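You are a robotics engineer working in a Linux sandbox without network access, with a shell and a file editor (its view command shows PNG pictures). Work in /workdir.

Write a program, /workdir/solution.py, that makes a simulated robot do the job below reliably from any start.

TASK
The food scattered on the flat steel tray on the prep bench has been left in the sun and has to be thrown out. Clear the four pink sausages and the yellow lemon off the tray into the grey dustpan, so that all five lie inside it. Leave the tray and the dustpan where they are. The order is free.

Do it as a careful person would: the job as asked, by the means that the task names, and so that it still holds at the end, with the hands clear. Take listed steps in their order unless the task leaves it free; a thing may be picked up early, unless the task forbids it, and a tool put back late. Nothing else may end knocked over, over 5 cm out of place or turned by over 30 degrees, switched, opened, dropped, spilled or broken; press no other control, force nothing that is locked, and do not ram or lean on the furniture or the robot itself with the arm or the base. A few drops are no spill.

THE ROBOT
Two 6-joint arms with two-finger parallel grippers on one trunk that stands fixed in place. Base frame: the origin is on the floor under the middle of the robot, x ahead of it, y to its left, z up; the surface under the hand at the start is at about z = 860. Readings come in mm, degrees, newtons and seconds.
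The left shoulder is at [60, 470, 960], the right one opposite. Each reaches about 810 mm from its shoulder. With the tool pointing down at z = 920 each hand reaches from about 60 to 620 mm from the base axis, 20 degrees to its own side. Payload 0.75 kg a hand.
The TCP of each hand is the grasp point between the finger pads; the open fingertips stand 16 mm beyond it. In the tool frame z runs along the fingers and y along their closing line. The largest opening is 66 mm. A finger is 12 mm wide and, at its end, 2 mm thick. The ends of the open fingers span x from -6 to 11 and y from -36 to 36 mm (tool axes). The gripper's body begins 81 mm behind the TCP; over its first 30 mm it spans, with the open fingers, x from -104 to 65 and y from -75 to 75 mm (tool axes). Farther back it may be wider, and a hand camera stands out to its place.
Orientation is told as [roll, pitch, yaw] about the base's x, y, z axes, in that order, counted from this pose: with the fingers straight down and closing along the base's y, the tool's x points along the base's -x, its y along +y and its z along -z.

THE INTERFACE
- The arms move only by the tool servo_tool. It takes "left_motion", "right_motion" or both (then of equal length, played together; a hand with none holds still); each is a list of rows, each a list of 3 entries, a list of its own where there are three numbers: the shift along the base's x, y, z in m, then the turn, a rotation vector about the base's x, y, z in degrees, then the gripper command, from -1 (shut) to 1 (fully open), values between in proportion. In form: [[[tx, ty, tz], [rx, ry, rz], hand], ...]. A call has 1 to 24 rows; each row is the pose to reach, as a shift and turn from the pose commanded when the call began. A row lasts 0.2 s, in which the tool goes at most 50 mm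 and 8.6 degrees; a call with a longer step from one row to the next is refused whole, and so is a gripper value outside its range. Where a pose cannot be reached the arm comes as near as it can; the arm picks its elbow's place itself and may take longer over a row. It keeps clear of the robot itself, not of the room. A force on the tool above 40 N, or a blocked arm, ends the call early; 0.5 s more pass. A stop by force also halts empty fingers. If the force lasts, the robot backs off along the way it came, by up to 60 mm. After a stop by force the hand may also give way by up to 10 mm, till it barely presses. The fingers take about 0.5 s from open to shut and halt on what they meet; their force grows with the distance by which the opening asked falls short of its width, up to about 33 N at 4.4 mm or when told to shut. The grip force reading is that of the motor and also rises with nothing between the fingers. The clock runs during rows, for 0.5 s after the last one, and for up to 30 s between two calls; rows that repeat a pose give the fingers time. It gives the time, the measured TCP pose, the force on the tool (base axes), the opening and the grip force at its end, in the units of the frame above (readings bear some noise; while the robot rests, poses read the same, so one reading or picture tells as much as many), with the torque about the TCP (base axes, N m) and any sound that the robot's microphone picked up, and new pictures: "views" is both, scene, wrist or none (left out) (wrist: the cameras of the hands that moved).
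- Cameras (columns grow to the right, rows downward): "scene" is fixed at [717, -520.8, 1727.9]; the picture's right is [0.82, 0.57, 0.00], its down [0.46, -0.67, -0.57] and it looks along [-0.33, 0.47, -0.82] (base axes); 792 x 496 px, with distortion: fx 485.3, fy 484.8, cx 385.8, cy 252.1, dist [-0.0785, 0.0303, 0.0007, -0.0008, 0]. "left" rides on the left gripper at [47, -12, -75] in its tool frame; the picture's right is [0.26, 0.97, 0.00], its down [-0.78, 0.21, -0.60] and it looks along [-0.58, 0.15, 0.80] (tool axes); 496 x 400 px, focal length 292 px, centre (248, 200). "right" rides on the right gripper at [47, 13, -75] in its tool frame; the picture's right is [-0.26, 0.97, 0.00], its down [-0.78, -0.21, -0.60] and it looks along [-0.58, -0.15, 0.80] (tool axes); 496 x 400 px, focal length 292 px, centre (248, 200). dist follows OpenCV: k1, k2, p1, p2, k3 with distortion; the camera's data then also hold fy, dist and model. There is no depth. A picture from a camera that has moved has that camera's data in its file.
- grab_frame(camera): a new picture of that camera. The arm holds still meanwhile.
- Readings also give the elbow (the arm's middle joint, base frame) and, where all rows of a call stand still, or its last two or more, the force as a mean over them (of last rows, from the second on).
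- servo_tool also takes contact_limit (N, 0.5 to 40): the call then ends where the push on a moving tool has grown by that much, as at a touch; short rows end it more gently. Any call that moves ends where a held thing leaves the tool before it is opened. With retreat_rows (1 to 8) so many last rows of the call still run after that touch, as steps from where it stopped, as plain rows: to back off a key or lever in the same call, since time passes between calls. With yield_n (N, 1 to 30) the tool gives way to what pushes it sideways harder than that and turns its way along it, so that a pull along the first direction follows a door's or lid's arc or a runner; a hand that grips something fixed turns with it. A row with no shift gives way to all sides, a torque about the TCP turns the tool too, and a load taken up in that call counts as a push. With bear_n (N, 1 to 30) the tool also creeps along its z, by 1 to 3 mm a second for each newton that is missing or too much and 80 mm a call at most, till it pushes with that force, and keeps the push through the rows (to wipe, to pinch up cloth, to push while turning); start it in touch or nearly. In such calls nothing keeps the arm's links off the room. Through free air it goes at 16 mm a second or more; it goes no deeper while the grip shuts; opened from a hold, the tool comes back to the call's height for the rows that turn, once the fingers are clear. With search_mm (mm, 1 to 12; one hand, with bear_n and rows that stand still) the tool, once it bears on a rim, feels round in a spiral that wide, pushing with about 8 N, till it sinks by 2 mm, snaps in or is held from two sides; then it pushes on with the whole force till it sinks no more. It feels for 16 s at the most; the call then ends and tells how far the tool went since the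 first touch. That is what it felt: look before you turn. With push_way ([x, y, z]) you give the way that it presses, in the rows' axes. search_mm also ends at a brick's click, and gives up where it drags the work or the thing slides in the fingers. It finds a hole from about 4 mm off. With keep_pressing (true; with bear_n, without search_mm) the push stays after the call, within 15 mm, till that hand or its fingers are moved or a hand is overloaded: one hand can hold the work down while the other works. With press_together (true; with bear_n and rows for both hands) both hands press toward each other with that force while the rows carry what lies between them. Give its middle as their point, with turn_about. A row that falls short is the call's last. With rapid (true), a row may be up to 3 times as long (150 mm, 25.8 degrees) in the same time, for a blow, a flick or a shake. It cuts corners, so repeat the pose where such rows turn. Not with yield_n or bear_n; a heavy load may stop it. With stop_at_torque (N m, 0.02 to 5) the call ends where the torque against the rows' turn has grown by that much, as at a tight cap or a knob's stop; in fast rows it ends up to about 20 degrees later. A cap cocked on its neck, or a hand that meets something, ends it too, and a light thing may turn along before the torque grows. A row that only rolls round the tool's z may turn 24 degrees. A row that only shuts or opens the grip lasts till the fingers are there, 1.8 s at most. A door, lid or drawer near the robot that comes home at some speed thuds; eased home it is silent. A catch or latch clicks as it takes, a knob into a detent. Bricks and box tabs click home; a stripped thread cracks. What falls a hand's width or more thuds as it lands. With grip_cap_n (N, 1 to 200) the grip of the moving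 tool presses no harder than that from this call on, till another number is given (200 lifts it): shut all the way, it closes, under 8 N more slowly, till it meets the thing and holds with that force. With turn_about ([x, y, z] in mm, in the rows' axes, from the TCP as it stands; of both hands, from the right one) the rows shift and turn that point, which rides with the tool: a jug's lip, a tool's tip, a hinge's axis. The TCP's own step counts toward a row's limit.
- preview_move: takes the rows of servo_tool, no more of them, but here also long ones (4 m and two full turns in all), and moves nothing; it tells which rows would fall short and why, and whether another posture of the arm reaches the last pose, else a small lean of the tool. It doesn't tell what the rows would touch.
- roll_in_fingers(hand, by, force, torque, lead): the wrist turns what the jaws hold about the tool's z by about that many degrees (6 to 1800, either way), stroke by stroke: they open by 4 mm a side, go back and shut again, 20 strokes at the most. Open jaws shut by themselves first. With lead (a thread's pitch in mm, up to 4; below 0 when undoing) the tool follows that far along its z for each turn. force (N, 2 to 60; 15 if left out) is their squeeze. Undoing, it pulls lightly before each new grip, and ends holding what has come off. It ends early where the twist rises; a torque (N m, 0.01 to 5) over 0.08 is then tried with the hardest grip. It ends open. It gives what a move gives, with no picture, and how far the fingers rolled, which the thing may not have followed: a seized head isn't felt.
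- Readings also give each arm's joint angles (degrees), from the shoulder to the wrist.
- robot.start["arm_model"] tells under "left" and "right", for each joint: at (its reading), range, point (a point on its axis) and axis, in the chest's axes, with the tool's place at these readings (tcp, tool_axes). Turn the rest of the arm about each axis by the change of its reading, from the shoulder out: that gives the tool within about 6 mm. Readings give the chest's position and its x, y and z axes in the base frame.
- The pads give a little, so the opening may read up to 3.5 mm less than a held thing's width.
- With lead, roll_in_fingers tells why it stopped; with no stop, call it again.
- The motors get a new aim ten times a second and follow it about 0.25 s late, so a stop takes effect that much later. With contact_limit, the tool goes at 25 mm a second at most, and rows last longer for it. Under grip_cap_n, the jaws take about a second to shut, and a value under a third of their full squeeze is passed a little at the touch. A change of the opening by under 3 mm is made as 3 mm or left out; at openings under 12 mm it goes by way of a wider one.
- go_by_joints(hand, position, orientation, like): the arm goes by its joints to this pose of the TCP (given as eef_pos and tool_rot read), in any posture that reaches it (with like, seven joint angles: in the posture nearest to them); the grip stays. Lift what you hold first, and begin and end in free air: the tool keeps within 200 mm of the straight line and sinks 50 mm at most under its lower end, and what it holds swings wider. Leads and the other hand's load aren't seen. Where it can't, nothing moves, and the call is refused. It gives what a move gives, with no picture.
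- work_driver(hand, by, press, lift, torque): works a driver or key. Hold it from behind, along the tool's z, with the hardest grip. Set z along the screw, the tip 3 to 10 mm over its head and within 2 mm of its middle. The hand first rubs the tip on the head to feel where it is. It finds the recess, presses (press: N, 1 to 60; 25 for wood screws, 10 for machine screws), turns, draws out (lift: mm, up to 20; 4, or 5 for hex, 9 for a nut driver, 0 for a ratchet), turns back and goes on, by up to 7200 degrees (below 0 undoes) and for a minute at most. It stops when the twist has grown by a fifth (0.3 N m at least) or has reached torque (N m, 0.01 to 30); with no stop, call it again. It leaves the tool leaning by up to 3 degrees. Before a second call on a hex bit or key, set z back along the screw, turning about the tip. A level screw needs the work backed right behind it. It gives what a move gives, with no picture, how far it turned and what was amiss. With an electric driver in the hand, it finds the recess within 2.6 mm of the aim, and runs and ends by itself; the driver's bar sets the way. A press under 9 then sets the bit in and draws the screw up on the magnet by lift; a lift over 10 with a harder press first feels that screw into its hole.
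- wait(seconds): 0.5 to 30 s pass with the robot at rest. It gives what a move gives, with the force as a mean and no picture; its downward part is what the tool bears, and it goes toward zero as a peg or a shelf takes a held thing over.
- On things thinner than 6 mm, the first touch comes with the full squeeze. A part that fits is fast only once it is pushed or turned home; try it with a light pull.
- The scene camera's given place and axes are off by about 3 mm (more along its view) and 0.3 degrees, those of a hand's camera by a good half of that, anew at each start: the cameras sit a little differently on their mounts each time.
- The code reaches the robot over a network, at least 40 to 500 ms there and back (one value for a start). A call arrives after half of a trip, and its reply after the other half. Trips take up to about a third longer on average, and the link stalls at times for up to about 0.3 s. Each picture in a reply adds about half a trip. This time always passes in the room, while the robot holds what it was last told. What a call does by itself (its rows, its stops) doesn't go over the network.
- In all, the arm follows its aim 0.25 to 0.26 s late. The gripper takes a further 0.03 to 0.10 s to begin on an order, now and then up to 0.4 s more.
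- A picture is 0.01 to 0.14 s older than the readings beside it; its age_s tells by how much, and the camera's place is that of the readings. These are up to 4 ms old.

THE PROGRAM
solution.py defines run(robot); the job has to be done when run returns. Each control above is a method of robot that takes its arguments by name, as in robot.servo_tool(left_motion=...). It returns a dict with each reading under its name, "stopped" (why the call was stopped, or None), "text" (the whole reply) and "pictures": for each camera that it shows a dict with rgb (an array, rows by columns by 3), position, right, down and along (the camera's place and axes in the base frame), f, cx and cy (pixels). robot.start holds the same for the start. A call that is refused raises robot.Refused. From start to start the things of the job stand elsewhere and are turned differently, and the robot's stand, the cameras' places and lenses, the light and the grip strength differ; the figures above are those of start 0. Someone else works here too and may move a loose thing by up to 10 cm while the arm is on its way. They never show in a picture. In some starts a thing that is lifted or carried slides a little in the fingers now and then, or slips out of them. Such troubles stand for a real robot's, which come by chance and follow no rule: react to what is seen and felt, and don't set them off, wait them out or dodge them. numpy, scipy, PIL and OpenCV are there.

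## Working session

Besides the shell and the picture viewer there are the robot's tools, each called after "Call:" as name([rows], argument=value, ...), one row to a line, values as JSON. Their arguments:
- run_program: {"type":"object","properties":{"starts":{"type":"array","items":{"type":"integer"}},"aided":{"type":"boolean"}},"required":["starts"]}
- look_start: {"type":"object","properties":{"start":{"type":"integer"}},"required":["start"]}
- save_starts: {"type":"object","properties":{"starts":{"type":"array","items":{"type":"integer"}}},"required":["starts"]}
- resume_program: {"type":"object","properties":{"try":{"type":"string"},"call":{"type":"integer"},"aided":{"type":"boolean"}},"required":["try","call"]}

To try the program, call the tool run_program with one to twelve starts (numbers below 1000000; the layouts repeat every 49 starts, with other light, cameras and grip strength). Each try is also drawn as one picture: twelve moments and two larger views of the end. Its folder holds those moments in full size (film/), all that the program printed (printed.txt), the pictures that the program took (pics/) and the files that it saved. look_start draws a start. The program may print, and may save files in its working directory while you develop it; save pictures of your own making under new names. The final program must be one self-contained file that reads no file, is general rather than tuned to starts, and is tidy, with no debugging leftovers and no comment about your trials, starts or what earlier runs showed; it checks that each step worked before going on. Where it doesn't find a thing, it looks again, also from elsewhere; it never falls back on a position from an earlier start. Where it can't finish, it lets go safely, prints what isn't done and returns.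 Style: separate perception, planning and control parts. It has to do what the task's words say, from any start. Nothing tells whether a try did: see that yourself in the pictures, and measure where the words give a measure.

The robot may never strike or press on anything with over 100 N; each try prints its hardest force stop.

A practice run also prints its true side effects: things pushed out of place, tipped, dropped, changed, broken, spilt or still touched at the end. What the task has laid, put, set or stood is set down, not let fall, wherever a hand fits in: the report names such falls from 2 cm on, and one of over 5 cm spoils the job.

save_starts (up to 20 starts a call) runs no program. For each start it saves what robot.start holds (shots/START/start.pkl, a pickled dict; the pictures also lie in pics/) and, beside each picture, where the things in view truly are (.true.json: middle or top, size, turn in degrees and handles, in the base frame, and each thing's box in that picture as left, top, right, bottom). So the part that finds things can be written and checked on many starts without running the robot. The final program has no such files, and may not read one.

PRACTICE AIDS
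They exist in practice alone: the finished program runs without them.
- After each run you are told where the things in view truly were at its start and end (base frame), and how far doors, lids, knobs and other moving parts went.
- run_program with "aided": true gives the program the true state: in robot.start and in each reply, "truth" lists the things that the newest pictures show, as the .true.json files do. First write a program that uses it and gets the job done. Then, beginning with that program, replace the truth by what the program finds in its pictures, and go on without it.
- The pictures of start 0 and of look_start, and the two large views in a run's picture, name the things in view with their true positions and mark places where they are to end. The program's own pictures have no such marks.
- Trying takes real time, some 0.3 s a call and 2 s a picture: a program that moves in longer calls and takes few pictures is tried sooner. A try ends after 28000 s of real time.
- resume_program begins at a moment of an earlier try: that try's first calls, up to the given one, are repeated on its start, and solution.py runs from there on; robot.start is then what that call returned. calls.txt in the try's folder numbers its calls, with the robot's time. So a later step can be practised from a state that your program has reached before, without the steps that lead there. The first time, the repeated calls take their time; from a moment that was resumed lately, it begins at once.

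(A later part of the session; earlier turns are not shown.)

```bash
cd /workdir/dev; cat >> an5.py <<'E'
for r in rows:
    if r[:2]==(7,'right') or r[:2]==(2,'left'): print(r[1][0],r[7].round(0),'last',r[2].round(0),'lead',r[3].round(1),round(r[5]),round(r[6]))
E
python3 an5.py | tail -37
```

```text
[(576, 5, 2), (576, 5, 2), (576, 7, 7), (576, 8, 7), (576, 10, 0), (576, 12, 0), (577, 5, 0), (577, 10, 7), (577, 11, 2), (577, 13, 2), (577, 16, 7), (577, 20, 0), (582, 29, 2), (584, 28, 0), (591, 28, 2), (591, 30, 7), (591, 31, 0), (591, 31, 7), (591, 33, 0), (591, 33, 2), (592, 28, 7)]
l [ 36. -22. 101.  -0. 101.  36.] last [-24. -45.  53.   0.   2. -24.] lead [ 0.6 -0.7  1.5 -0.5 -0.6  0.3] 430 14
l [63. 28. 62. -0. 90. 48.] last [ 27.  50. -39.   0.   2.  -0.] lead [ 0.2  1.4 -1.7 -0.4  0.8 -0.2] 547 24
l [ 80.  32.  56. -20.  89.  79.] last [ 16.   4.  -7. -20.   2.  31.] lead [ 0.1  1.3 -2.  -0.2  0.9  0.2] 561 27
l [ 81.  31.  65. -23.  66.  84.] last [  1.   0.   9.  -4. -23.   5.] lead [-0.   0.6 -0.8  0.1  0.1  0. ] 541 11
l [ 83.  18.  92. -37.  70.  96.] last [  2. -13.  27. -14.   4.  12.] lead [-0.2 -0.8 -0.8  0.3  0.9  0.1] 463 19
l [69. 12. 84. -9. 72. 36.] last [-13.   0.  -8.  29.   6. -60.] lead [ 0.1 -0.7 -1.  -0.7  0.3  0.3] 488 8
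l [ 57.  28.  56.  -0.  96. -13.] last [-13.  16. -28.   9.  24. -49.] lead [ 0.4  0.3 -0.  -1.  -0.8  0.1] 560 27
l [ 70.  28.  63. -10.  68.  91.] last [ 14.   3.  -1. -12. -28. 104.] lead [-0.   1.2 -1.9  0.3  0.6  0.1] 544 22
l [ 41.  38.  37.   0. 105.   0.] last [-30.  12. -28.  -2.  37. -91.] lead [ 0.5  0.6 -0.6 -1.3 -0.3 -0.1] 591 33
l [41. 37. 47.  0. 81. -0.] last [  0.   0.   9.  -0. -24.   0.] lead [ 0.5  0.5  0.3 -1.3 -0.9  0.7] 577 11
l [41. 39. 48. -0. 68.  0.] last [  0.   2.   1.  -0. -13.   0.] lead [ 0.4  0.9 -0.9 -1.5 -0.2  0.9] 576 5
l [41. 39. 53. -0. 53. -0.] last [ -0.   0.   5.   0. -15.   0.] lead [ 0.4  0.5 -0.3 -1.6 -0.6  1.3] 566 12
l [ 46.  34.  57. -19.  65.  40.] last [  6.  -5.  -0. -19.  13.  40.] lead [ 0.4 -1.  -1.9 -0.9  1.4  1. ] 558 16
l [ 36.  32.  59.  16.  63. -34.] last [-10.   3.  -5.  35.   6. -74.] lead [ 0.5 -0.1  0.3 -1.3 -1.8  0.5] 554 26
l [41. 41. 56. -0. 38.  0.] last [  5.   8.  -3. -16. -25.  34.] lead [ 0.6  0.8 -1.5 -2.6 -0.3  2.4] 559 22
l [41. 24. 71. -0. 60.  0.] last [  0. -17.  15.  -0.  22.   0.] lead [ 0.7 -1.5 -0.1 -1.7 -0.2  1.5] 524 23
l [45.  4. 81.  0. 95. 45.] last [  4. -20.   9.   3.  35.  45.] lead [ 0.4 -0.8  0.1 -0.3  0.3  0.4] 498 17
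r [ 64.  36.  36.   0. 108.  64.] last [  5.  20. -17.  -0.   0.   5.] lead [ 0.2  1.8 -3.4  0.1  1.9  0.1] 592 28
r [63. 33. 52.  0. 94. 63.] last [ -1.  -2.  16.   0. -14.  -1.] lead [-0.2 -0.8 -1.5  0.1  0.8 -0.3] 568 26
r [61. 20. 75.  0. 86. 46.] last [ -2. -14.  22.   0.  -9. -17.] lead [-0.3 -0.9 -0.9 -0.2  0.3 -0.6] 516 22
r [ 79.  22.  71. -20.  83.  80.] last [ 18.   3.  -4. -20.   1.  34.] lead [-0.1  1.1 -1.5 -0.   0.6  0.3] 526 19
r [ 80.  23.  79. -24.  61.  86.] last [  2.   0.   8.  -5. -22.   5.] lead [-0.1  1.  -1.2  0.2  0.5 -0.2] 504 6
r [ 82.  11. 102. -38.  67.  98.] last [  2. -11.  23. -14.   6.  12.] lead [-0.4 -0.7 -0.6  0.2  0.1 -0.1] 427 16
r [67.  4. 93. -8. 70. 34.] last [-15.   0.  -8.  30.   6. -63.] lead [ 0.1 -0.4 -1.3 -0.8  0.6  0.8] 457 9
r [ 54.  20.  69.  -0.  92. -16.] last [-13.  15. -25.   8.  22. -50.] lead [ 0.4  0.8 -1.1 -0.9 -0.1  0.2] 532 20
r [ 69.  20.  77. -10.  63.  90.] last [ 15.   2.  -1. -12. -28. 106.] lead [-0.   1.3 -1.8  0.3  0.6 -0.3] 510 4
r [ 40.  38.  37.   0. 105.   0.] last [-28.  18. -39.  -2.  42. -90.] lead [ 0.4  0.7 -1.2 -1.1  0.4  0.4] 591 30
r [40. 37. 47.  0. 81. -0.] last [ -0.   0.   9.   0. -24.  -0.] lead [ 0.5  0.5 -0.7 -1.3 -0.2  0.8] 577 10
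r [40. 39. 48.  0. 68. -0.] last [ -0.   2.   1.   0. -13.  -0.] lead [ 0.5  0.7 -0.6 -1.4 -0.1  1.1] 576 8
r [40. 39. 53.  0. 53. -0.] last [  0.   0.   5.  -0. -15.  -0.] lead [ 0.5  0.4 -0.6 -1.5 -0.2  1.2] 566 9
r [ 46.  34.  57. -19.  65.  40.] last [  6.  -5.  -0. -19.  13.  40.] lead [ 0.5 -1.5 -1.2 -1.   1.1  1. ] 558 21
r [ 36.  32.  59.  16.  63. -34.] last [-10.   3.  -5.  35.   6. -74.] lead [ 0.3  0.3 -0.7 -1.  -0.6  0.6] 554 22
r [40. 41. 56.  0. 38. -0.] last [  5.   8.  -3. -16. -25.  34.] lead [ 0.6  0.8 -1.7 -2.5 -0.1  2.2] 559 22
r [40. 24. 71.  0. 60. -0.] last [ -0. -17.  15.   0.  22.   0.] lead [ 0.5 -1.6 -0.5 -1.3  0.1  1.2] 524 21
r [45.  4. 81.  0. 95. 45.] last [  5. -20.   9.   3.  35.  45.] lead [ 0.6 -1.   0.1  0.   0.2  0.6] 498 16
r [ 36. -22. 101.   0. 101.  36.] last [ -9. -27.  20.   0.   7.  -9.] lead [ 0.8 -0.2  0.4 -0.2 -0.1  0.8] 430 13
```

```bash
cd /workdir; ls; ls dev runs; cat dev/base.py dev/kin.py dev/util.py
```

```text
dev
pics
runs
shots
solution.py
start0
dev:
an1.py
an2.py
an3.py
an4.py
an5.py
ba.pkl
ba.py
base.py
col.py
e1.py
e2.py
e3.py
e4.py
eng0.py
fing.py
kin.py
m0.png
m1.png
ortho.py
plan0.py
shapes0.py
summ.py
util.py

runs:
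003_start0
004_start0
005_start0
005_start2
005_start7
006_start0
import numpy as np, pickle, time
from scipy.spatial.transform import Rotation as Rot
R0=np.diag([-1.,1,-1])
def Rof(rpy): return Rot.from_euler('xyz',rpy,degrees=True).as_matrix()@R0
def tilt(heading,pitch,roll=0):
    return Rot.from_euler('ZYX',[heading,-pitch,roll],degrees=True).as_matrix()@R0
class A:
    def __init__(s,robot):
        s.r=robot; s.last=robot.start; s.log=[]; s.g={'left':1,'right':1}
    def pose(s,h): return np.array(s.last[h+'_eef_pos']),Rof(s.last[h+'_tool_rot'])
    def move(s,h,p=None,R=None,g=None,views=None,step=35,rstep=7,hold=1,**kw):
        p0,Ra=s.pose(h)
        dp=np.zeros(3) if p is None else np.array(p,float)-p0
        rv=np.zeros(3) if R is None else Rot.from_matrix(R@Ra.T).as_rotvec(degrees=True)
        if g is not None: s.g[h]=g
        n=int(max(1,np.ceil(np.linalg.norm(dp)/step),np.ceil(np.linalg.norm(rv)/rstep)))
        n=min(n,24-hold)
        rows=[[list(dp*k/n/1000),list(rv*k/n),s.g[h]] for k in list(range(1,n+1))+[n]*hold]
        a={h+'_motion':rows}; a.update(kw)
        if views: a['views']=views
        s.last=s.r.servo_tool(**a)
        p1,R1=s.pose(h)
        print(h,'asked',np.round(dp,1),'err',None if p is None else np.round(p1-p,1),None if R is None else np.round(Rot.from_matrix(R1@R.T).as_rotvec(degrees=True),1),'F',s.last[h+'_contact_force'],'w',s.last[h+'_gripper_width'],s.last[h+'_finger_force'],s.last['stopped'])
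        s.log.append(s.last)
        return s.last
    def save(s): pickle.dump(s.log,open('log.pkl','wb'))
def truth(rep,name): return [t for t in rep['truth'] if t['name']==name]
import numpy as np
from scipy.spatial.transform import Rotation as Rot
L1=np.hypot(300,60);L2=300.;L3=200.;OFF=np.degrees(np.arctan2(60,300))
def Rz(a): a=np.radians(a);c,s=np.cos(a),np.sin(a);return np.array([[c,-s,0],[s,c,0],[0,0,1]])
def Ry(a): a=np.radians(a);c,s=np.cos(a),np.sin(a);return np.array([[c,0,s],[0,1,0],[-s,0,c]])
def Rx(a): a=np.radians(a);c,s=np.cos(a),np.sin(a);return np.array([[1,0,0],[0,c,-s],[0,s,c]])
T=np.array([[0,0,1],[0,1,0],[-1,0,0.]])
def fk(h,q):
    sg=1 if h=='right' else -1
    S=np.array([60,-470*sg,960.])
    R=Rz(sg*q[0])@Ry(q[1]); e=S+R@[60,0,300]
    R=R@Ry(q[2]-90); w=e+R@[300,0,0]
    R=R@Rx(sg*q[3])@Ry(q[4])@Rx(sg*q[5])
    return w+R@[L3,0,0],R@T
def ik(h,p,Rt):
    sg=1 if h=='right' else -1
    S=np.array([60,-470*sg,960.]); R=Rt@T.T
    w=p-L3*R[:,0]-S
    a=np.degrees(np.arctan2(w[1],w[0])); r=np.hypot(*w[:2]); d=np.linalg.norm(w)
    b=np.degrees(np.arccos(np.clip((d*d-L1*L1-L2*L2)/(2*L1*L2),-1,1)))
    el=np.degrees(np.arctan2(w[2],r)+np.arctan2(L2*np.sin(np.radians(b)),L1+L2*np.cos(np.radians(b))))
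    q1=90-OFF-el;q2=b+OFF
    M=(Rz(a)@Ry(q1+q2-90)).T@R
    q4=np.degrees(np.arccos(M[0,0]));q3=np.degrees(np.arctan2(M[1,0],-M[2,0]));q5=np.degrees(np.arctan2(M[0,1],M[0,2]))
    return np.array([sg*a,q1,q2,sg*q3,q4,sg*q5])
def jq(r,h): return np.delete(np.array(r[h+'_joint angles']),2)
import numpy as np, cv2, json, pickle
def load(i):
    s=pickle.load(open(f'/workdir/shots/{i}/start.pkl','rb'))
    t=json.load(open(f'/workdir/shots/{i}/pics/000_scene.true.json'))['things']
    return s,t
def proj(p,X):
    d=np.asarray(X,float)-p['position']
    x=d@p['right']/(d@p['along']); y=d@p['down']/(d@p['along'])
    if p.get('dist') is not None:
        k1,k2,p1,p2,k3=p['dist']; r=x*x+y*y; g=1+k1*r+k2*r*r+k3*r**3
        x,y=x*g+2*p1*x*y+p2*(r+2*x*x), y*g+p1*(r+2*y*y)+2*p2*x*y
    return np.stack([p['cx']+p['f']*x,p['cy']+p.get('fy',p['f'])*y],-1)
```

```bash
cd /workdir; cat dev/eng0.py; cat dev/e4.py
```

```text
import numpy as np, cv2
from scipy.spatial.transform import Rotation as Rot
from scipy.ndimage import map_coordinates
GREY,PINK,YELLOW=0,1,2
def unit(v): return v/np.maximum(np.linalg.norm(v,axis=-1,keepdims=True),1e-9)
def rotz(a): c,s=np.cos(a),np.sin(a); return np.array([[c,-s,0],[s,c,0],[0,0,1]])
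class View:
    def __init__(s,p,hand):
        s.eye=np.array(p['position'],float); s.axes=Rot.from_matrix(np.array([p['right'],p['down'],p['along']])).as_matrix()
        s.f=np.array([p['f'],p.get('fy',p['f'])]); s.c=np.array([p['cx'],p['cy']]); s.dist=p.get('dist'); s.rgb=p['rgb']
        im=cv2.GaussianBlur(p['rgb'].astype(np.float32),(0,0),0.8)
        r,g,b=im[...,0],im[...,1],im[...,2]
        a1=np.log((r+4)/(g+4));a2=np.log((b+4)/(g+4))
        m=(im.min(-1)>70)&(im.max(-1)<250)&(abs(a1)<0.2)&(abs(a2)<0.13)
        fade=np.clip((255-g)/20,0,1)
        r=r*np.exp(-np.median(a1[m])*fade);b=b*np.exp(-np.median(a2[m])*fade)
        s.sig=[-np.log((r+g+b)/3+10)/0.3,np.maximum(r-g-0.4*np.maximum(g-b,0),0)/25,np.maximum(np.minimum(r,g)-b,0)/80]
        s.ok=np.ones(g.shape,np.uint8)
        if hand:
            dark=cv2.morphologyEx((im.max(-1)<52).astype(np.uint8),cv2.MORPH_OPEN,np.ones((5,5)))
            dark[:90]=0
            s.ok=1-cv2.dilate(dark,np.ones((9,9)))
        s.ok[:3]=s.ok[-3:]=0;s.ok[:,:3]=s.ok[:,-3:]=0
    def pix(s,q):
        z=np.maximum(q[...,2],1e-3);x=q[...,0]/z;y=q[...,1]/z
        if s.dist is not None:
            k1,k2,p1,p2,k3=s.dist; r=np.minimum(x*x+y*y,2); g=1+k1*r+k2*r*r+k3*r**3
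            x,y=x*g+2*p1*x*y+p2*(r+2*x*x), y*g+p1*(r+2*y*y)+2*p2*x*y
        return np.stack([x,y],-1)*s.f+s.c
    def project(s,X,eye=None,axes=None):
        return s.pix((X-(s.eye if eye is None else eye))@(s.axes if axes is None else axes).T)
    def usable(s,uv):
        h,w=s.ok.shape;u=np.clip(np.rint(uv[...,0]),0,w-1).astype(int);v=np.clip(np.rint(uv[...,1]),0,h-1).astype(int)
        return s.ok[v,u]>0
    def sample(s,ch,uv): return map_coordinates(s.sig[ch],[uv[...,1],uv[...,0]],order=1,mode='nearest')
    def edges(s,uv,n,ch,reach):
        k=np.arange(-reach-2,reach+3)
        pts=uv[:,None]+k[None,:,None]*n[:,None]
        prof=np.zeros(pts.shape[:2])
        for c in set(ch): prof[ch==c]=s.sample(c,pts[ch==c])
        g=(prof[:,:-2]-prof[:,2:])
        g=g*s.usable(pts[:,1:-1])
        w=g[:,1:-1]*(1-0.5*(k[2:-2]/(reach+1))**2)
        w=np.where((g[:,1:-1]>=g[:,:-2])&(g[:,1:-1]>=g[:,2:]),w,0)
        i=w.argmax(1)+1;j=np.arange(len(uv))
        a,b,c=g[j,i-1],g[j,i],g[j,i+1]
        off=k[1:-1][i]+np.clip(0.5*(a-c)/np.minimum(a-2*b+c,-1e-6),-.5,.5)
        st=np.where((w.max(1)>0)&s.usable(pts[j,i])&s.usable(pts[j,i+2])&s.usable(uv),b,0)
        return off,st
class Solid:
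    def __init__(s,x,rho,bend,ch):
        s.x=np.array(x,float);s.rho=np.array(rho,float);s.ch=ch
        y=bend*(s.x**2-0.5*np.max(s.x**2)*0.75)
        s.c=np.stack([s.x,y,0*y],-1); s.t=unit(np.stack([1+0*y,2*bend*s.x,0*y],-1))
        s.e1=np.cross([0,0,1],s.t);s.e2=np.tile([0,0,1.],(len(y),1))
        d=unit(np.stack([np.gradient(s.x),np.gradient(s.rho)],-1)); s.cb=d[:,0];s.sb=-d[:,1]
    def outline(s,E):
        d=E-s.c;a=(d*s.e1).sum(-1);b=(d*s.e2).sum(-1);A=np.hypot(a,b)
        q=(s.rho-s.sb/np.maximum(s.cb,1e-3)*(d*s.t).sum(-1))/A;ok=abs(q)<1
        P=[];N=[];I=[]
        for sg in(-1,1):
            ph=np.arctan2(b,a)+sg*np.arccos(np.clip(q,-1,1))
            e=np.cos(ph)[:,None]*s.e1+np.sin(ph)[:,None]*s.e2
            P.append((s.c+s.rho[:,None]*e)[ok]);N.append((s.cb[:,None]*e+s.sb[:,None]*s.t)[ok]);I.append(np.nonzero(ok)[0])
        return np.vstack(P),np.vstack(N),np.concatenate(I)
    def hides(s,E,P):
        r=P-E;L=np.linalg.norm(r,axis=-1);r=r/L[:,None]
        d=s.c-E;t=r@d.T;dist=np.sqrt(np.maximum((d*d).sum(-1)[None]-t*t,0))
        rad=np.minimum(s.rho*s.cb,np.minimum(s.x-s.x[0],s.x[-1]-s.x))
        return ((dist<rad-0.7)&(t<L[:,None])).any(1)
def sausage(half=57,r=12,cap=12,bend=0.0035):
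    b=np.radians(np.arange(4,90,12.))
    xe=half-cap+cap*np.cos(b);re=r*np.sin(b);xm=np.linspace(-(half-cap),half-cap,23)
    return Solid(np.r_[-xe,xm,xe[::-1]],np.r_[re,r+0*xm,re[::-1]],bend,PINK)
def lemon(a0=-38,a1=38,r=28.7,p0=2.0,p1=2.0,mid=2):
    b=np.radians(np.arange(3,90,4.5))
    x0=mid+(a0-mid)*np.cos(b)**(2/p0);x1=mid+(a1-mid)*np.cos(b)**(2/p1)
    return Solid(np.r_[x0,x1[::-1]],np.r_[r*np.sin(b)**(2/p0),(r*np.sin(b)**(2/p1))[::-1]],0,YELLOW)
class Pan:
    ch=GREY
    def __init__(s,front=171.5,lip=123,back=-49,half=122.5,top=50,knee=5,lipz=6,floor=3,t=3,end=160,endz=8,liph=120):
        s.__dict__.update(locals());h=half;i=h-t;bi=back+t
        E=[]
        def add(a,b,inward,face):
            a=np.array(a,float);b=np.array(b,float);n=max(2,int(np.linalg.norm(b-a)/1e9+0)+s.count(len(E)))
            E.append((np.linspace(a,b,n+2)[1:-1],np.tile(inward,(n,1)),np.tile(face,(n,1)),np.full(n,len(E)),np.tile(unit(b-a),(n,1))))
        up=[0,0,1]
        add([front,-liph,0.5],[front,liph,0.5],[-1,0,0],up); add([lip,-i,lipz],[lip,i,lipz],[1,0,0],up)
        add([bi,-i,floor],[bi,i,floor],up,[1,0,0]); add([bi,-i,top],[bi,i,top],[0,0,-1],[1,0,0])
        add([back,-h,0],[back,h,0],up,[-1,0,0]); add([back,-h,top],[back,h,top],[0,0,-1],[-1,0,0])
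        for g in(-1,1):
            for v,f,z,u1 in((i,-g,floor,lip),(h,g,0,end)):
                add([back,g*v,z],[u1,g*v,z],up,[0,f,0]); add([back,g*v,top],[knee,g*v,top],[0,0,-1],[0,f,0]); add([knee,g*v,top],[end,g*v,endz],[0,0,-1],[0,f,0])
        s.P,s.N,s.F,s.I,s.T=[np.concatenate(x) for x in zip(*E)]
    @staticmethod
    def count(k): return 24 if k<6 else (16,6,16)[k%3]
    def outline(s,E):
        ok=((E-s.P)*s.F).sum(-1)>0.05*np.linalg.norm(E-s.P,axis=-1)
        n=unit(np.cross(s.T,E-s.P));n=-n*np.sign((n*s.N).sum(-1))[:,None]*-1
        return s.P[ok],-n[ok],np.nonzero(ok)[0]
    def height(s,u): return np.interp(u,[s.knee,s.end],[s.top,s.endz])
    def hides(s,E,P):
        r=E-P;out=np.zeros(len(P),bool)
        for ax,v in((0,s.back+s.t/2),(1,s.half-s.t/2),(1,-s.half+s.t/2)):
            k=(v-P[:,ax])/np.where(abs(r[:,ax])<1e-6,1e-6,r[:,ax]);X=P+k[:,None]*r
            out|=(k>0)&(k<1)&(X[:,0]>s.back-1)&(X[:,0]<s.end)&(abs(X[:,1])<s.half+1)&(X[:,2]<s.height(X[:,0])+1)&(abs(P[:,ax]-v)>s.t)
        return out
def world_outline(things,eye):
    out=[]
    for k,(m,c,R) in enumerate(things):
        P,N,I=m.outline((eye-c)@R);P=P@R.T+c;N=N@R.T;ok=np.ones(len(P),bool)
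        for m2,c2,R2 in things: ok&=~m2.hides((eye-c2)@R2,(P-c2)@R2)
        out.append((P[ok],N[ok],np.full(ok.sum(),m.ch),np.full(ok.sum(),k),I[ok]))
    return [np.concatenate(x) for x in zip(*out)]

def normals(v,P,N,eye,axes):
    uv=v.project(P,eye,axes); T=np.cross(N,unit(P-eye))
    t=unit(v.project(P+0.5*T,eye,axes)-uv); n=np.stack([-t[:,1],t[:,0]],-1)
    return uv,n*np.sign(((v.project(P+0.5*N,eye,axes)-uv)*n).sum(-1))[:,None]
def cam_of(v,tcp,x):
    Q=Rot.from_rotvec(x[3:],degrees=True).as_matrix()
    return tcp+x[:3]+Q@(v.eye-tcp),v.axes@Q.T
def coarse(v,things,tcp,x):
    eye,axes=cam_of(v,tcp,x)
    P,N,ch,k,I=world_outline(things,eye); ok=(P-eye)@axes[2]>30;P,N,ch=P[ok],N[ok],ch[ok]
    uv,n=normals(v,P,N,eye,axes); ok=(abs(uv-v.c)<v.c+30).all(-1);uv,n,ch,P=uv[ok],n[ok],ch[ok],P[ok]
    G=[]
    for sg in v.sig:
        b=cv2.GaussianBlur(sg,(0,0),1.5);g=-np.stack([cv2.Sobel(b,-1,1,0),cv2.Sobel(b,-1,0,1)],-1)/4
        g=g/(np.linalg.norm(g,axis=-1,keepdims=True)+0.15)*v.ok[...,None];G.append(cv2.GaussianBlur(g,(0,0),1.5))
    G=np.array(G);a=np.arange(-6,6.1,0.8)
    rv=np.stack(np.meshgrid(a,a,a[::2]),-1).reshape(-1,3)@axes
    Q=Rot.from_rotvec(rv,degrees=True).as_matrix()
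    q=(np.einsum('nj,kji->kni',P-tcp-x[:3],Q)-(eye-tcp-x[:3]))@axes.T
    w=v.pix(q);U=np.clip(np.rint(w[...,0]),0,495).astype(int);V=np.clip(np.rint(w[...,1]),0,399).astype(int)
    sc=(G[ch[None],V,U]*n).sum((-1,-2))*np.exp(-(rv**2).sum(-1)/400)
    return np.r_[x[:3],(Rot.from_rotvec(rv[sc.argmax()],degrees=True)*Rot.from_rotvec(x[3:],degrees=True)).as_rotvec(degrees=True)]
def measure(v,things,eye,axes,reach):
    P,N,ch,k,I=world_outline(things,eye); ok=(P-eye)@axes[2]>30;P,N,ch,k,I=[a[ok] for a in(P,N,ch,k,I)]
    uv,n=normals(v,P,N,eye,axes);ok=v.usable(uv);P,ch,k,I,uv,n=[a[ok] for a in(P,ch,k,I,uv,n)]
    off,st=v.edges(uv,n,ch,reach)
    return P,uv,n,off,np.clip((st-0.08)/0.25,0,1),k,I
def refine(v,things,tcp,x,sig=np.array([10,10,10,4,4,4.])):
    for reach in(16,12,8,6,4,4,3,3):
        eye,axes=cam_of(v,tcp,x);P,uv,n,off,w,k,I=measure(v,things,eye,axes,reach)
        J=np.stack([((v.project(P,*cam_of(v,tcp,x+0.01*e))-uv)*n).sum(-1)/0.01 for e in np.eye(6)],-1)
        d=np.zeros(6)
        for it in range(4):
            W=w/(1+((off-J@d)/(reach/3))**2)/4**2
            H=J.T@(J*W[:,None])+np.diag(sig**-2.);d=np.linalg.solve(H,J.T@(W*off)-x/sig**2)
        x=x+d
    return x,np.sqrt(np.diag(np.linalg.inv(H))),(w*(abs(off)<2)).sum()/max(1,len(w)),len(w)
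def run(robot):
    np.set_printoptions(precision=1,suppress=True,linewidth=200)
    s=robot.start; log=[s]
    cmd={h:[np.array(s[h+'_eef_pos']),Rof(s[h+'_tool_rot'])] for h in('left','right')}
    def go(h,p,R,g=1,views='wrist',hold=1,**kw):
        pc,Rc=cmd[h]
        d=np.array(p,float)-pc; rv=Rot.from_matrix(R@Rc.T).as_rotvec(degrees=True)
        n=int(max(1,np.ceil(np.linalg.norm(d)/35),np.ceil(np.linalg.norm(rv)/7)))
        rows=[[list(d*k/n/1000),list(rv*k/n),g] for k in list(range(1,n+1))+[n]*hold]
        r=robot.servo_tool(**{h+'_motion':rows,'views':views},**kw); cmd[h]=[np.array(p,float),R]
        r['hand']=h;r['cmd']=cmd[h];log.append(r)
        print(h,g,r['t'],r[h+'_gripper_width'],r[h+'_finger_force'],r['stopped'])
    for h,o,sg in(('right','left',1),('left','right',-1)):
        go(o,[250,330*sg,1120],tilt(0,0),1,'none')
        for g in (1,0.6,0.3,0,-0.3,-0.6,-1,0,1): go(h,[420,-160*sg,1000],tilt(40*sg,-25),g)
    h='right'
    go('left',[250,330,1120],tilt(0,0),1,'none')
    go(h,[400,-330,1150],tilt(0,30),1,'none')
    for rl in (0,45,90,135,90,0,-45,-90,-135):
        go(h,[600,-400,1300],tilt(0,90)@Rot.from_euler('z',rl,degrees=True).as_matrix(),1,'scene')
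    pickle.dump(log,open('log.pkl','wb'))
```

```bash
cd /workdir; cat dev/plan0.py; cat dev/e3.py; cat dev/ba.py
```

```text
import numpy as np, json, sys, time
from scipy.spatial.transform import Rotation as Rot
R0=np.diag([-1.,1,-1])
SH={'left':np.array([60,470,960.]),'right':np.array([60,-470,960.])}
def rotz(a): c,s=np.cos(a),np.sin(a); return np.array([[c,-s,0],[s,c,0],[0,0,1]])
def gripper(h,w):
    P=[]
    for d in(0,14,28,42,56,72):
        for x in(-1-0.39*d,9+0.25*d):
            for sg in(-1,1): P.append([x,sg*(w/2+min(2+0.33*d,22)),16-d])
    for x in(-33,33):
        for y in np.linspace(-75,75,7): P.append([x,y,-81])
    sg=1 if h=='right' else -1
    for x,z in((54,-68),(65,-82),(58,-95)):
        for y in(2,25): P.append([x,sg*y,z])
    return np.array(P)
def panclear(X,pan):
    q=(X-[pan[0],pan[1],860])@rotz(pan[2]);u,v,z=q[...,0],abs(q[...,1]),q[...,2]
    def box(u0,u1,v0,v1,top): return np.sqrt(np.maximum(0,np.maximum(u0-u,u-u1))**2+np.maximum(0,np.maximum(v0-v,v-v1))**2+np.maximum(0,z-top)**2)
    return np.minimum(np.minimum(box(-46,160,118,123,np.interp(u,[6,160],[49,5])),box(-46,-30,0,123,49)),box(-172,-46,0,12,64))
def seg(X,c,a,L):
    d=X-c;t=np.clip(d@a,-L,L);return np.linalg.norm(d-t[...,None]*a,axis=-1)
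SHAPE={'s':(47,15,876),'l':(12,29,892)}
def cands(h,kind,pan,offs,reach,lift):
    L,r,z=SHAPE[kind]
    U,V,A=[a.ravel() for a in np.meshgrid(np.arange(-20,120,7.),np.arange(-105,106,7.),np.radians(np.arange(-60,61,15)))]
    c=np.stack([U,V,0*U],-1)@rotz(pan[2]).T+[pan[0],pan[1],z]
    rad=np.arctan2(*(np.array(pan[:2])-SH[h][:2])[::-1]); al=pan[2]+np.round((rad-pan[2])/np.radians(15))*np.radians(15)+A
    ax=np.stack([np.cos(al),np.sin(al),0*al],-1);body=c[:,None]+np.linspace(-L,L,5)[None,:,None]*ax[:,None]
    cl=(panclear(body,pan)-r).min(1);ub=((body-[pan[0],pan[1],0])@rotz(pan[2]))[...,0]
    cl=np.minimum(cl,(126+6-r-ub).min(1));ok=cl>3;c,al,ax,body,cl=[a[ok] for a in(c,al,ax,body,cl)]
    G=gripper(h,34 if kind=='s' else 66);best=np.full(len(c),-99.);BG=np.zeros((len(c),len(G),3));BP=np.zeros((len(c),4))
    for s in offs if kind=='s' else [0]:
      for ph in range(0,51,5):
        for ps in(-20,-10,0,10,20):
            R=Rot.from_euler('ZXY',np.c_[al,0*al+np.radians(ps),0*al-np.radians(ph)]).as_matrix()@R0
            tcp=c-s*ax+[0,0,lift]-R@np.array([4,0,6. if kind=='s' else 3])
            d=np.linalg.norm(tcp-200*R[:,:,2]-SH[h],axis=-1);i=np.nonzero(d<reach)[0]
            X=tcp[i,None]+G@R[i].transpose(0,2,1)
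            g=np.minimum(panclear(X,pan).min(1),X[:,24:,2].min(1)-865);sc=np.minimum(g,14)-0.1*ph-0.1*abs(ps)-0.08*s
            b=sc>best[i];j=i[b];best[j]=sc[b];BG[j]=X[b];BP[j]=np.c_[0*j+s,0*j+ph,0*j+ps,g[b]]
    ok=(best>-99)&(BP[:,3]>2)
    return dict(h=np.full(ok.sum(),h[0]),c=c[ok],ax=ax[ok],body=body[ok],G=BG[ok],P=BP[ok],cl=np.minimum(cl,BP[:,3])[ok],kind=kind)
def against(C,c,ax,kind):
    L,r,z=SHAPE[kind]
    return np.minimum(seg(C['G'],c,ax,L).min(1)-r,seg(C['body'],c,ax,L).min(1)-r-SHAPE[C['kind']][1]+3)
def merge(cs): return {k:(np.concatenate([c[k] for c in cs]) if k!='kind' else cs[0][k]) for k in cs[0]}
def search(C,order,rng,tries=40):
    best=None
    for thr in(12,10,8,6,4,2):
        for t in range(tries):
            a=rng.uniform(0,6.28);dirn=np.array([np.cos(a),np.sin(a),0]);cl={k:C[k]['cl'].copy() for k in C};seq=[]
            for k in order:
                i=np.nonzero(cl[k]>=thr)[0]
                if not len(i): break
                if k=='l': a=rng.uniform(0,6.28);d=np.array([np.cos(a),np.sin(a),0])
                else: d=dirn
                j=i[((C[k]['body'][i]@d).max(1)+rng.normal(0,1,len(i))).argmin()];seq.append((k,j))
                for k2 in C:
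                    m=cl[k2]>=thr;cl[k2][m]=np.minimum(cl[k2][m],against({a:(b[m] if a in('G','body') else b) for a,b in C[k2].items()},C[k]['c'][j],C[k]['ax'][j],k))
            else: return thr,seq
    return 0,[]
if __name__=='__main__':
  rng=np.random.default_rng(0)
  for i in (0,1,2,3,4,8,9,11,12,14,15,17,19,20,26,27,29):
    t=[x for x in json.load(open(f'../shots/{i}/pics/000_scene.true.json'))['things'] if x['name']=='dustpan'][0]
    pan=(t['centre'][0],t['centre'][1],np.radians(t['yaw']));fl=np.array(t['centre'])+rotz(pan[2])@[38,0,0]
    ds={h:np.linalg.norm((fl-SH[h])[:2]) for h in SH};main=min(ds,key=ds.get);row=[]
    for offs,hs in(([0],[main]),([0],list(SH)),([0,15],[main]),([0,15,30],[main]),([0,15,30],list(SH))):
        C={k:merge([cands(h,k,pan,offs,585,6) for h in hs]) for k in 'sl'}
        row.append((search(C,'lssss',rng)[0],search(C,'ssssl',rng)[0]))
    print(i,main,round(ds[main]),round(max(ds.values())),'A' if (t['yaw']>0)==(main=='right') else 'B',row,flush=True)
def run(robot):
    np.set_printoptions(precision=1,suppress=True,linewidth=200)
    s=robot.start; log=[s]
    cmd={h:[np.array(s[h+'_eef_pos']),Rof(s[h+'_tool_rot'])] for h in('left','right')}
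    def go(h,p,R,views='wrist'):
        pc,Rc=cmd[h]
        d=np.array(p,float)-pc; rv=Rot.from_matrix(R@Rc.T).as_rotvec(degrees=True)
        n=int(max(1,np.ceil(np.linalg.norm(d)/35),np.ceil(np.linalg.norm(rv)/7)))
        rows=[[list(d*k/n/1000),list(rv*k/n),1] for k in list(range(1,n+1))+[n]]
        r=robot.servo_tool(**{h+'_motion':rows,'views':views}); cmd[h]=[np.array(p,float),R]
        r['hand']=h;r['cmd']=cmd[h];log.append(r)
        if r['stopped']: print(r['stopped'])
    tr=np.array(truth(s,'steel tray')[0]['centre']); dp=truth(s,'dustpan')[0]
    a=np.radians(dp['yaw']); fl=np.array(dp['centre'])+38*np.array([np.cos(a),np.sin(a),0])
    for h,o,sg in(('right','left',1),('left','right',-1)):
        go(o,[250,330*sg,1120],tilt(0,0),'none')
        S=np.array([60,-470*sg,960])
        for dx,dy,z,hd,pt,rl in ((-70,-40,1060,0,0,0),(-60,-40,1000,0,0,0),(-70,-100,1000,15,0,0),(-130,-40,1010,0,20,0),(-130,10,980,0,25,15),(-120,-110,960,0,35,0),(-100,-120,1020,35,15,0),(-20,-130,1030,70,0,0),(-70,-20,1000,-20,10,20),(30,-60,1040,0,-20,0)):
            p=np.array([tr[0]+dx,tr[1]+dy*sg,z]);R=tilt(hd*sg,pt,rl*sg)
            if np.linalg.norm(p-200*R[:,2]-S)<592: go(h,p,R)
        v=fl[:2]-S[:2];hd=np.degrees(np.arctan2(v[1],v[0]));v/=np.linalg.norm(v)
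        for rad,z,pt,dh in((520,1040,0,0),(580,1000,15,0),(620,990,25,0),(650,980,35,0),(600,1000,30,-30),(600,1000,30,25),(680,970,45,0),(560,1000,25,0)):
            p=np.array([*(S[:2]+rad*v),z]);R=tilt(hd+dh*sg,pt)
            if np.linalg.norm(p-200*R[:,2]-S)<592: go(h,p,R)
        go(h,[330,-200*sg,1080],tilt(0,0),'none')
    pickle.dump(log,open('log.pkl','wb'))
from an3 import *
from scipy.spatial import cKDTree
from scipy.interpolate import CubicSpline
import eng0
BK=np.radians([0,10,20,35,55,75,90,105,125,145,160,170,180])
def lemon2(rk):
    b=np.radians(np.arange(3,180,4.5));r=CubicSpline(BK,rk)(b)
    return Solid(-r*np.cos(b),r*np.sin(b),0,YELLOW)
par=dict(half=57,r=12,cap=12,bend=-3.5,sy=0,sz=0,lz=0.4,ly=0,
  Pfront=171.5,Plip=123,Pback=-49,Phalf=122.5,Ptop=50,Pknee=5,Plipz=6,Pfloor=3,Pt=3,Pend=160,Pendz=8)
for i,b in enumerate(BK): par[f'l{i}']=1/np.hypot(np.cos(b)/40,np.sin(b)/28.7)
for i in range(4): par.update({f's{i}x':0,f's{i}y':0,f's{i}a':0})
RUNS=(0,2,7)
for r in RUNS: par.update({f'p{r}x':0,f'p{r}y':0,f'p{r}a':0})
names=list(par);p=np.array([par[n] for n in names],float);p0=p.copy()
sig=np.array([0.4 if (n[0] in 'sp' and n[1].isdigit()) else 0.3 if n in('Pfront','Phalf','lz','sz') else 5 for n in names])
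def build(p,run,T):
    g=dict(zip(names,p));S=sausage(g['half'],g['r'],g['cap'],g['bend']/1000);L=lemon2([g[f'l{i}'] for i in range(len(BK))])
    Pn=Pan(**{k[1:]:v for k,v in g.items() if k[0]=='P'});th=[]
    for i,t in enumerate(sorted([t for t in T if t['name']=='sausage'],key=lambda t:t['centre'][1])):
        th.append((S,np.array(t['centre'])+[g[f's{i}x'],g['sy']+g[f's{i}y'],g['sz']],rotz(np.radians(t['yaw']+g[f's{i}a']))))
    for t in T:
        c=np.array(t['centre'])
        if t['name']=='lemon': th.append((L,c+[0,g['ly'],g['lz']],np.eye(3)))
        if t['name']=='dustpan': th.append((Pn,np.array([c[0]+g[f'p{run}x'],c[1]+g[f'p{run}y'],860]),rotz(np.radians(t['yaw']+g[f'p{run}a']))))
    return th
def raw(v,th,eye,axes):
    out=[]
    for m,c,R in th:
        P,N,I=m.outline((eye-c)@R);P=P@R.T+c;N=N@R.T
        out.append(normals(v,P,N,eye,axes)+(I,))
    return out
if __name__=='__main__':
  V=[];TT={}
  for run in RUNS:
    log=pickle.load(open(f'/workdir/runs/005_start{run}/log.pkl','rb'));TT[run]=log[0]['truth'];th=build(p,run,TT[run])
    for r in log[1:]:
        if not r.get('pictures'): continue
        h=r['hand'];v=View(r['pictures'][h],True);tcp=np.array(r[h+'_eef_pos'])
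        x=coarse(v,th,tcp,np.zeros(6));x,sd,q,n=refine(v,th,tcp,x)
        r.pop('pictures');V.append([run,v,tcp,x,r,q,sd])
  for it in range(5):
    ths={run:[build(p,run,TT[run])]+[build(p+0.05*e,run,TT[run]) for e in np.eye(len(p))] for run in RUNS}
    H=np.diag(sig**-2.);b=-(p-p0)/sig**2;res=[]
    for e in V:
        run,v,tcp,x=e[:4];th=ths[run][0]
        x,e[6],e[5],n=refine(v,th,tcp,x);e[3]=x
        if e[5]<0.55 or n<80: continue
        eye,axes=cam_of(v,tcp,x);P,uv,n,off,w,k,I=measure(v,th,eye,axes,6 if it<2 else 4)
        W=w/(1+(off/1.5)**2)/3**2
        Jx=np.stack([((v.project(P,*cam_of(v,tcp,x+0.01*d))-uv)*n).sum(-1)/0.01 for d in np.eye(6)],-1)
        Jp=np.zeros((len(uv),len(p)))
        for j,t2 in enumerate(ths[run][1:]):
            nm=names[j];idx=[5,4] if nm[0] in 'Ppl' else range(4)
            for o in idx:
                if not (k==o).any(): continue
                (u2,n2,I2),=raw(v,[t2[o]],eye,axes)
                if not len(u2): continue
                _,ii=cKDTree(np.c_[u2,I2*50.]).query(np.c_[uv[k==o],I[k==o]*50.])
                Jp[k==o,j]=np.clip(((u2[ii]-uv[k==o])*n[k==o]).sum(-1)/0.05,-15,15)*(I2[ii]==I[k==o])
        s6=np.array([10,10,10,4,4,4.]);A=np.linalg.inv(Jx.T@(Jx*W[:,None])+np.diag(s6**-2.));B=Jp.T@(Jx*W[:,None])
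        H+=Jp.T@(Jp*W[:,None])-B@A@B.T;b+=Jp.T@(W*off)-B@A@(Jx.T@(W*off)-x/s6**2);res+=list(abs(off[w>0.5]))
    p=p+np.linalg.solve(H,b);print(it,np.median(res),np.mean([e[5] for e in V]))
  print({n:round(float(a),2) for n,a in zip(names,p)})
  pickle.dump((p,[(e[0],e[2],e[3],e[4],e[5],e[6]) for e in V]),open('ba.pkl','wb'))
  out=[draw(e[1],build(p,e[0],TT[e[0]]),*cam_of(e[1],e[2],e[3])) for e in [V[i] for i in(1,12,20,36,47,62)]]
  cv2.imwrite('m0.png',np.vstack([np.hstack(out[j:j+3]) for j in range(0,6,3)]))
```

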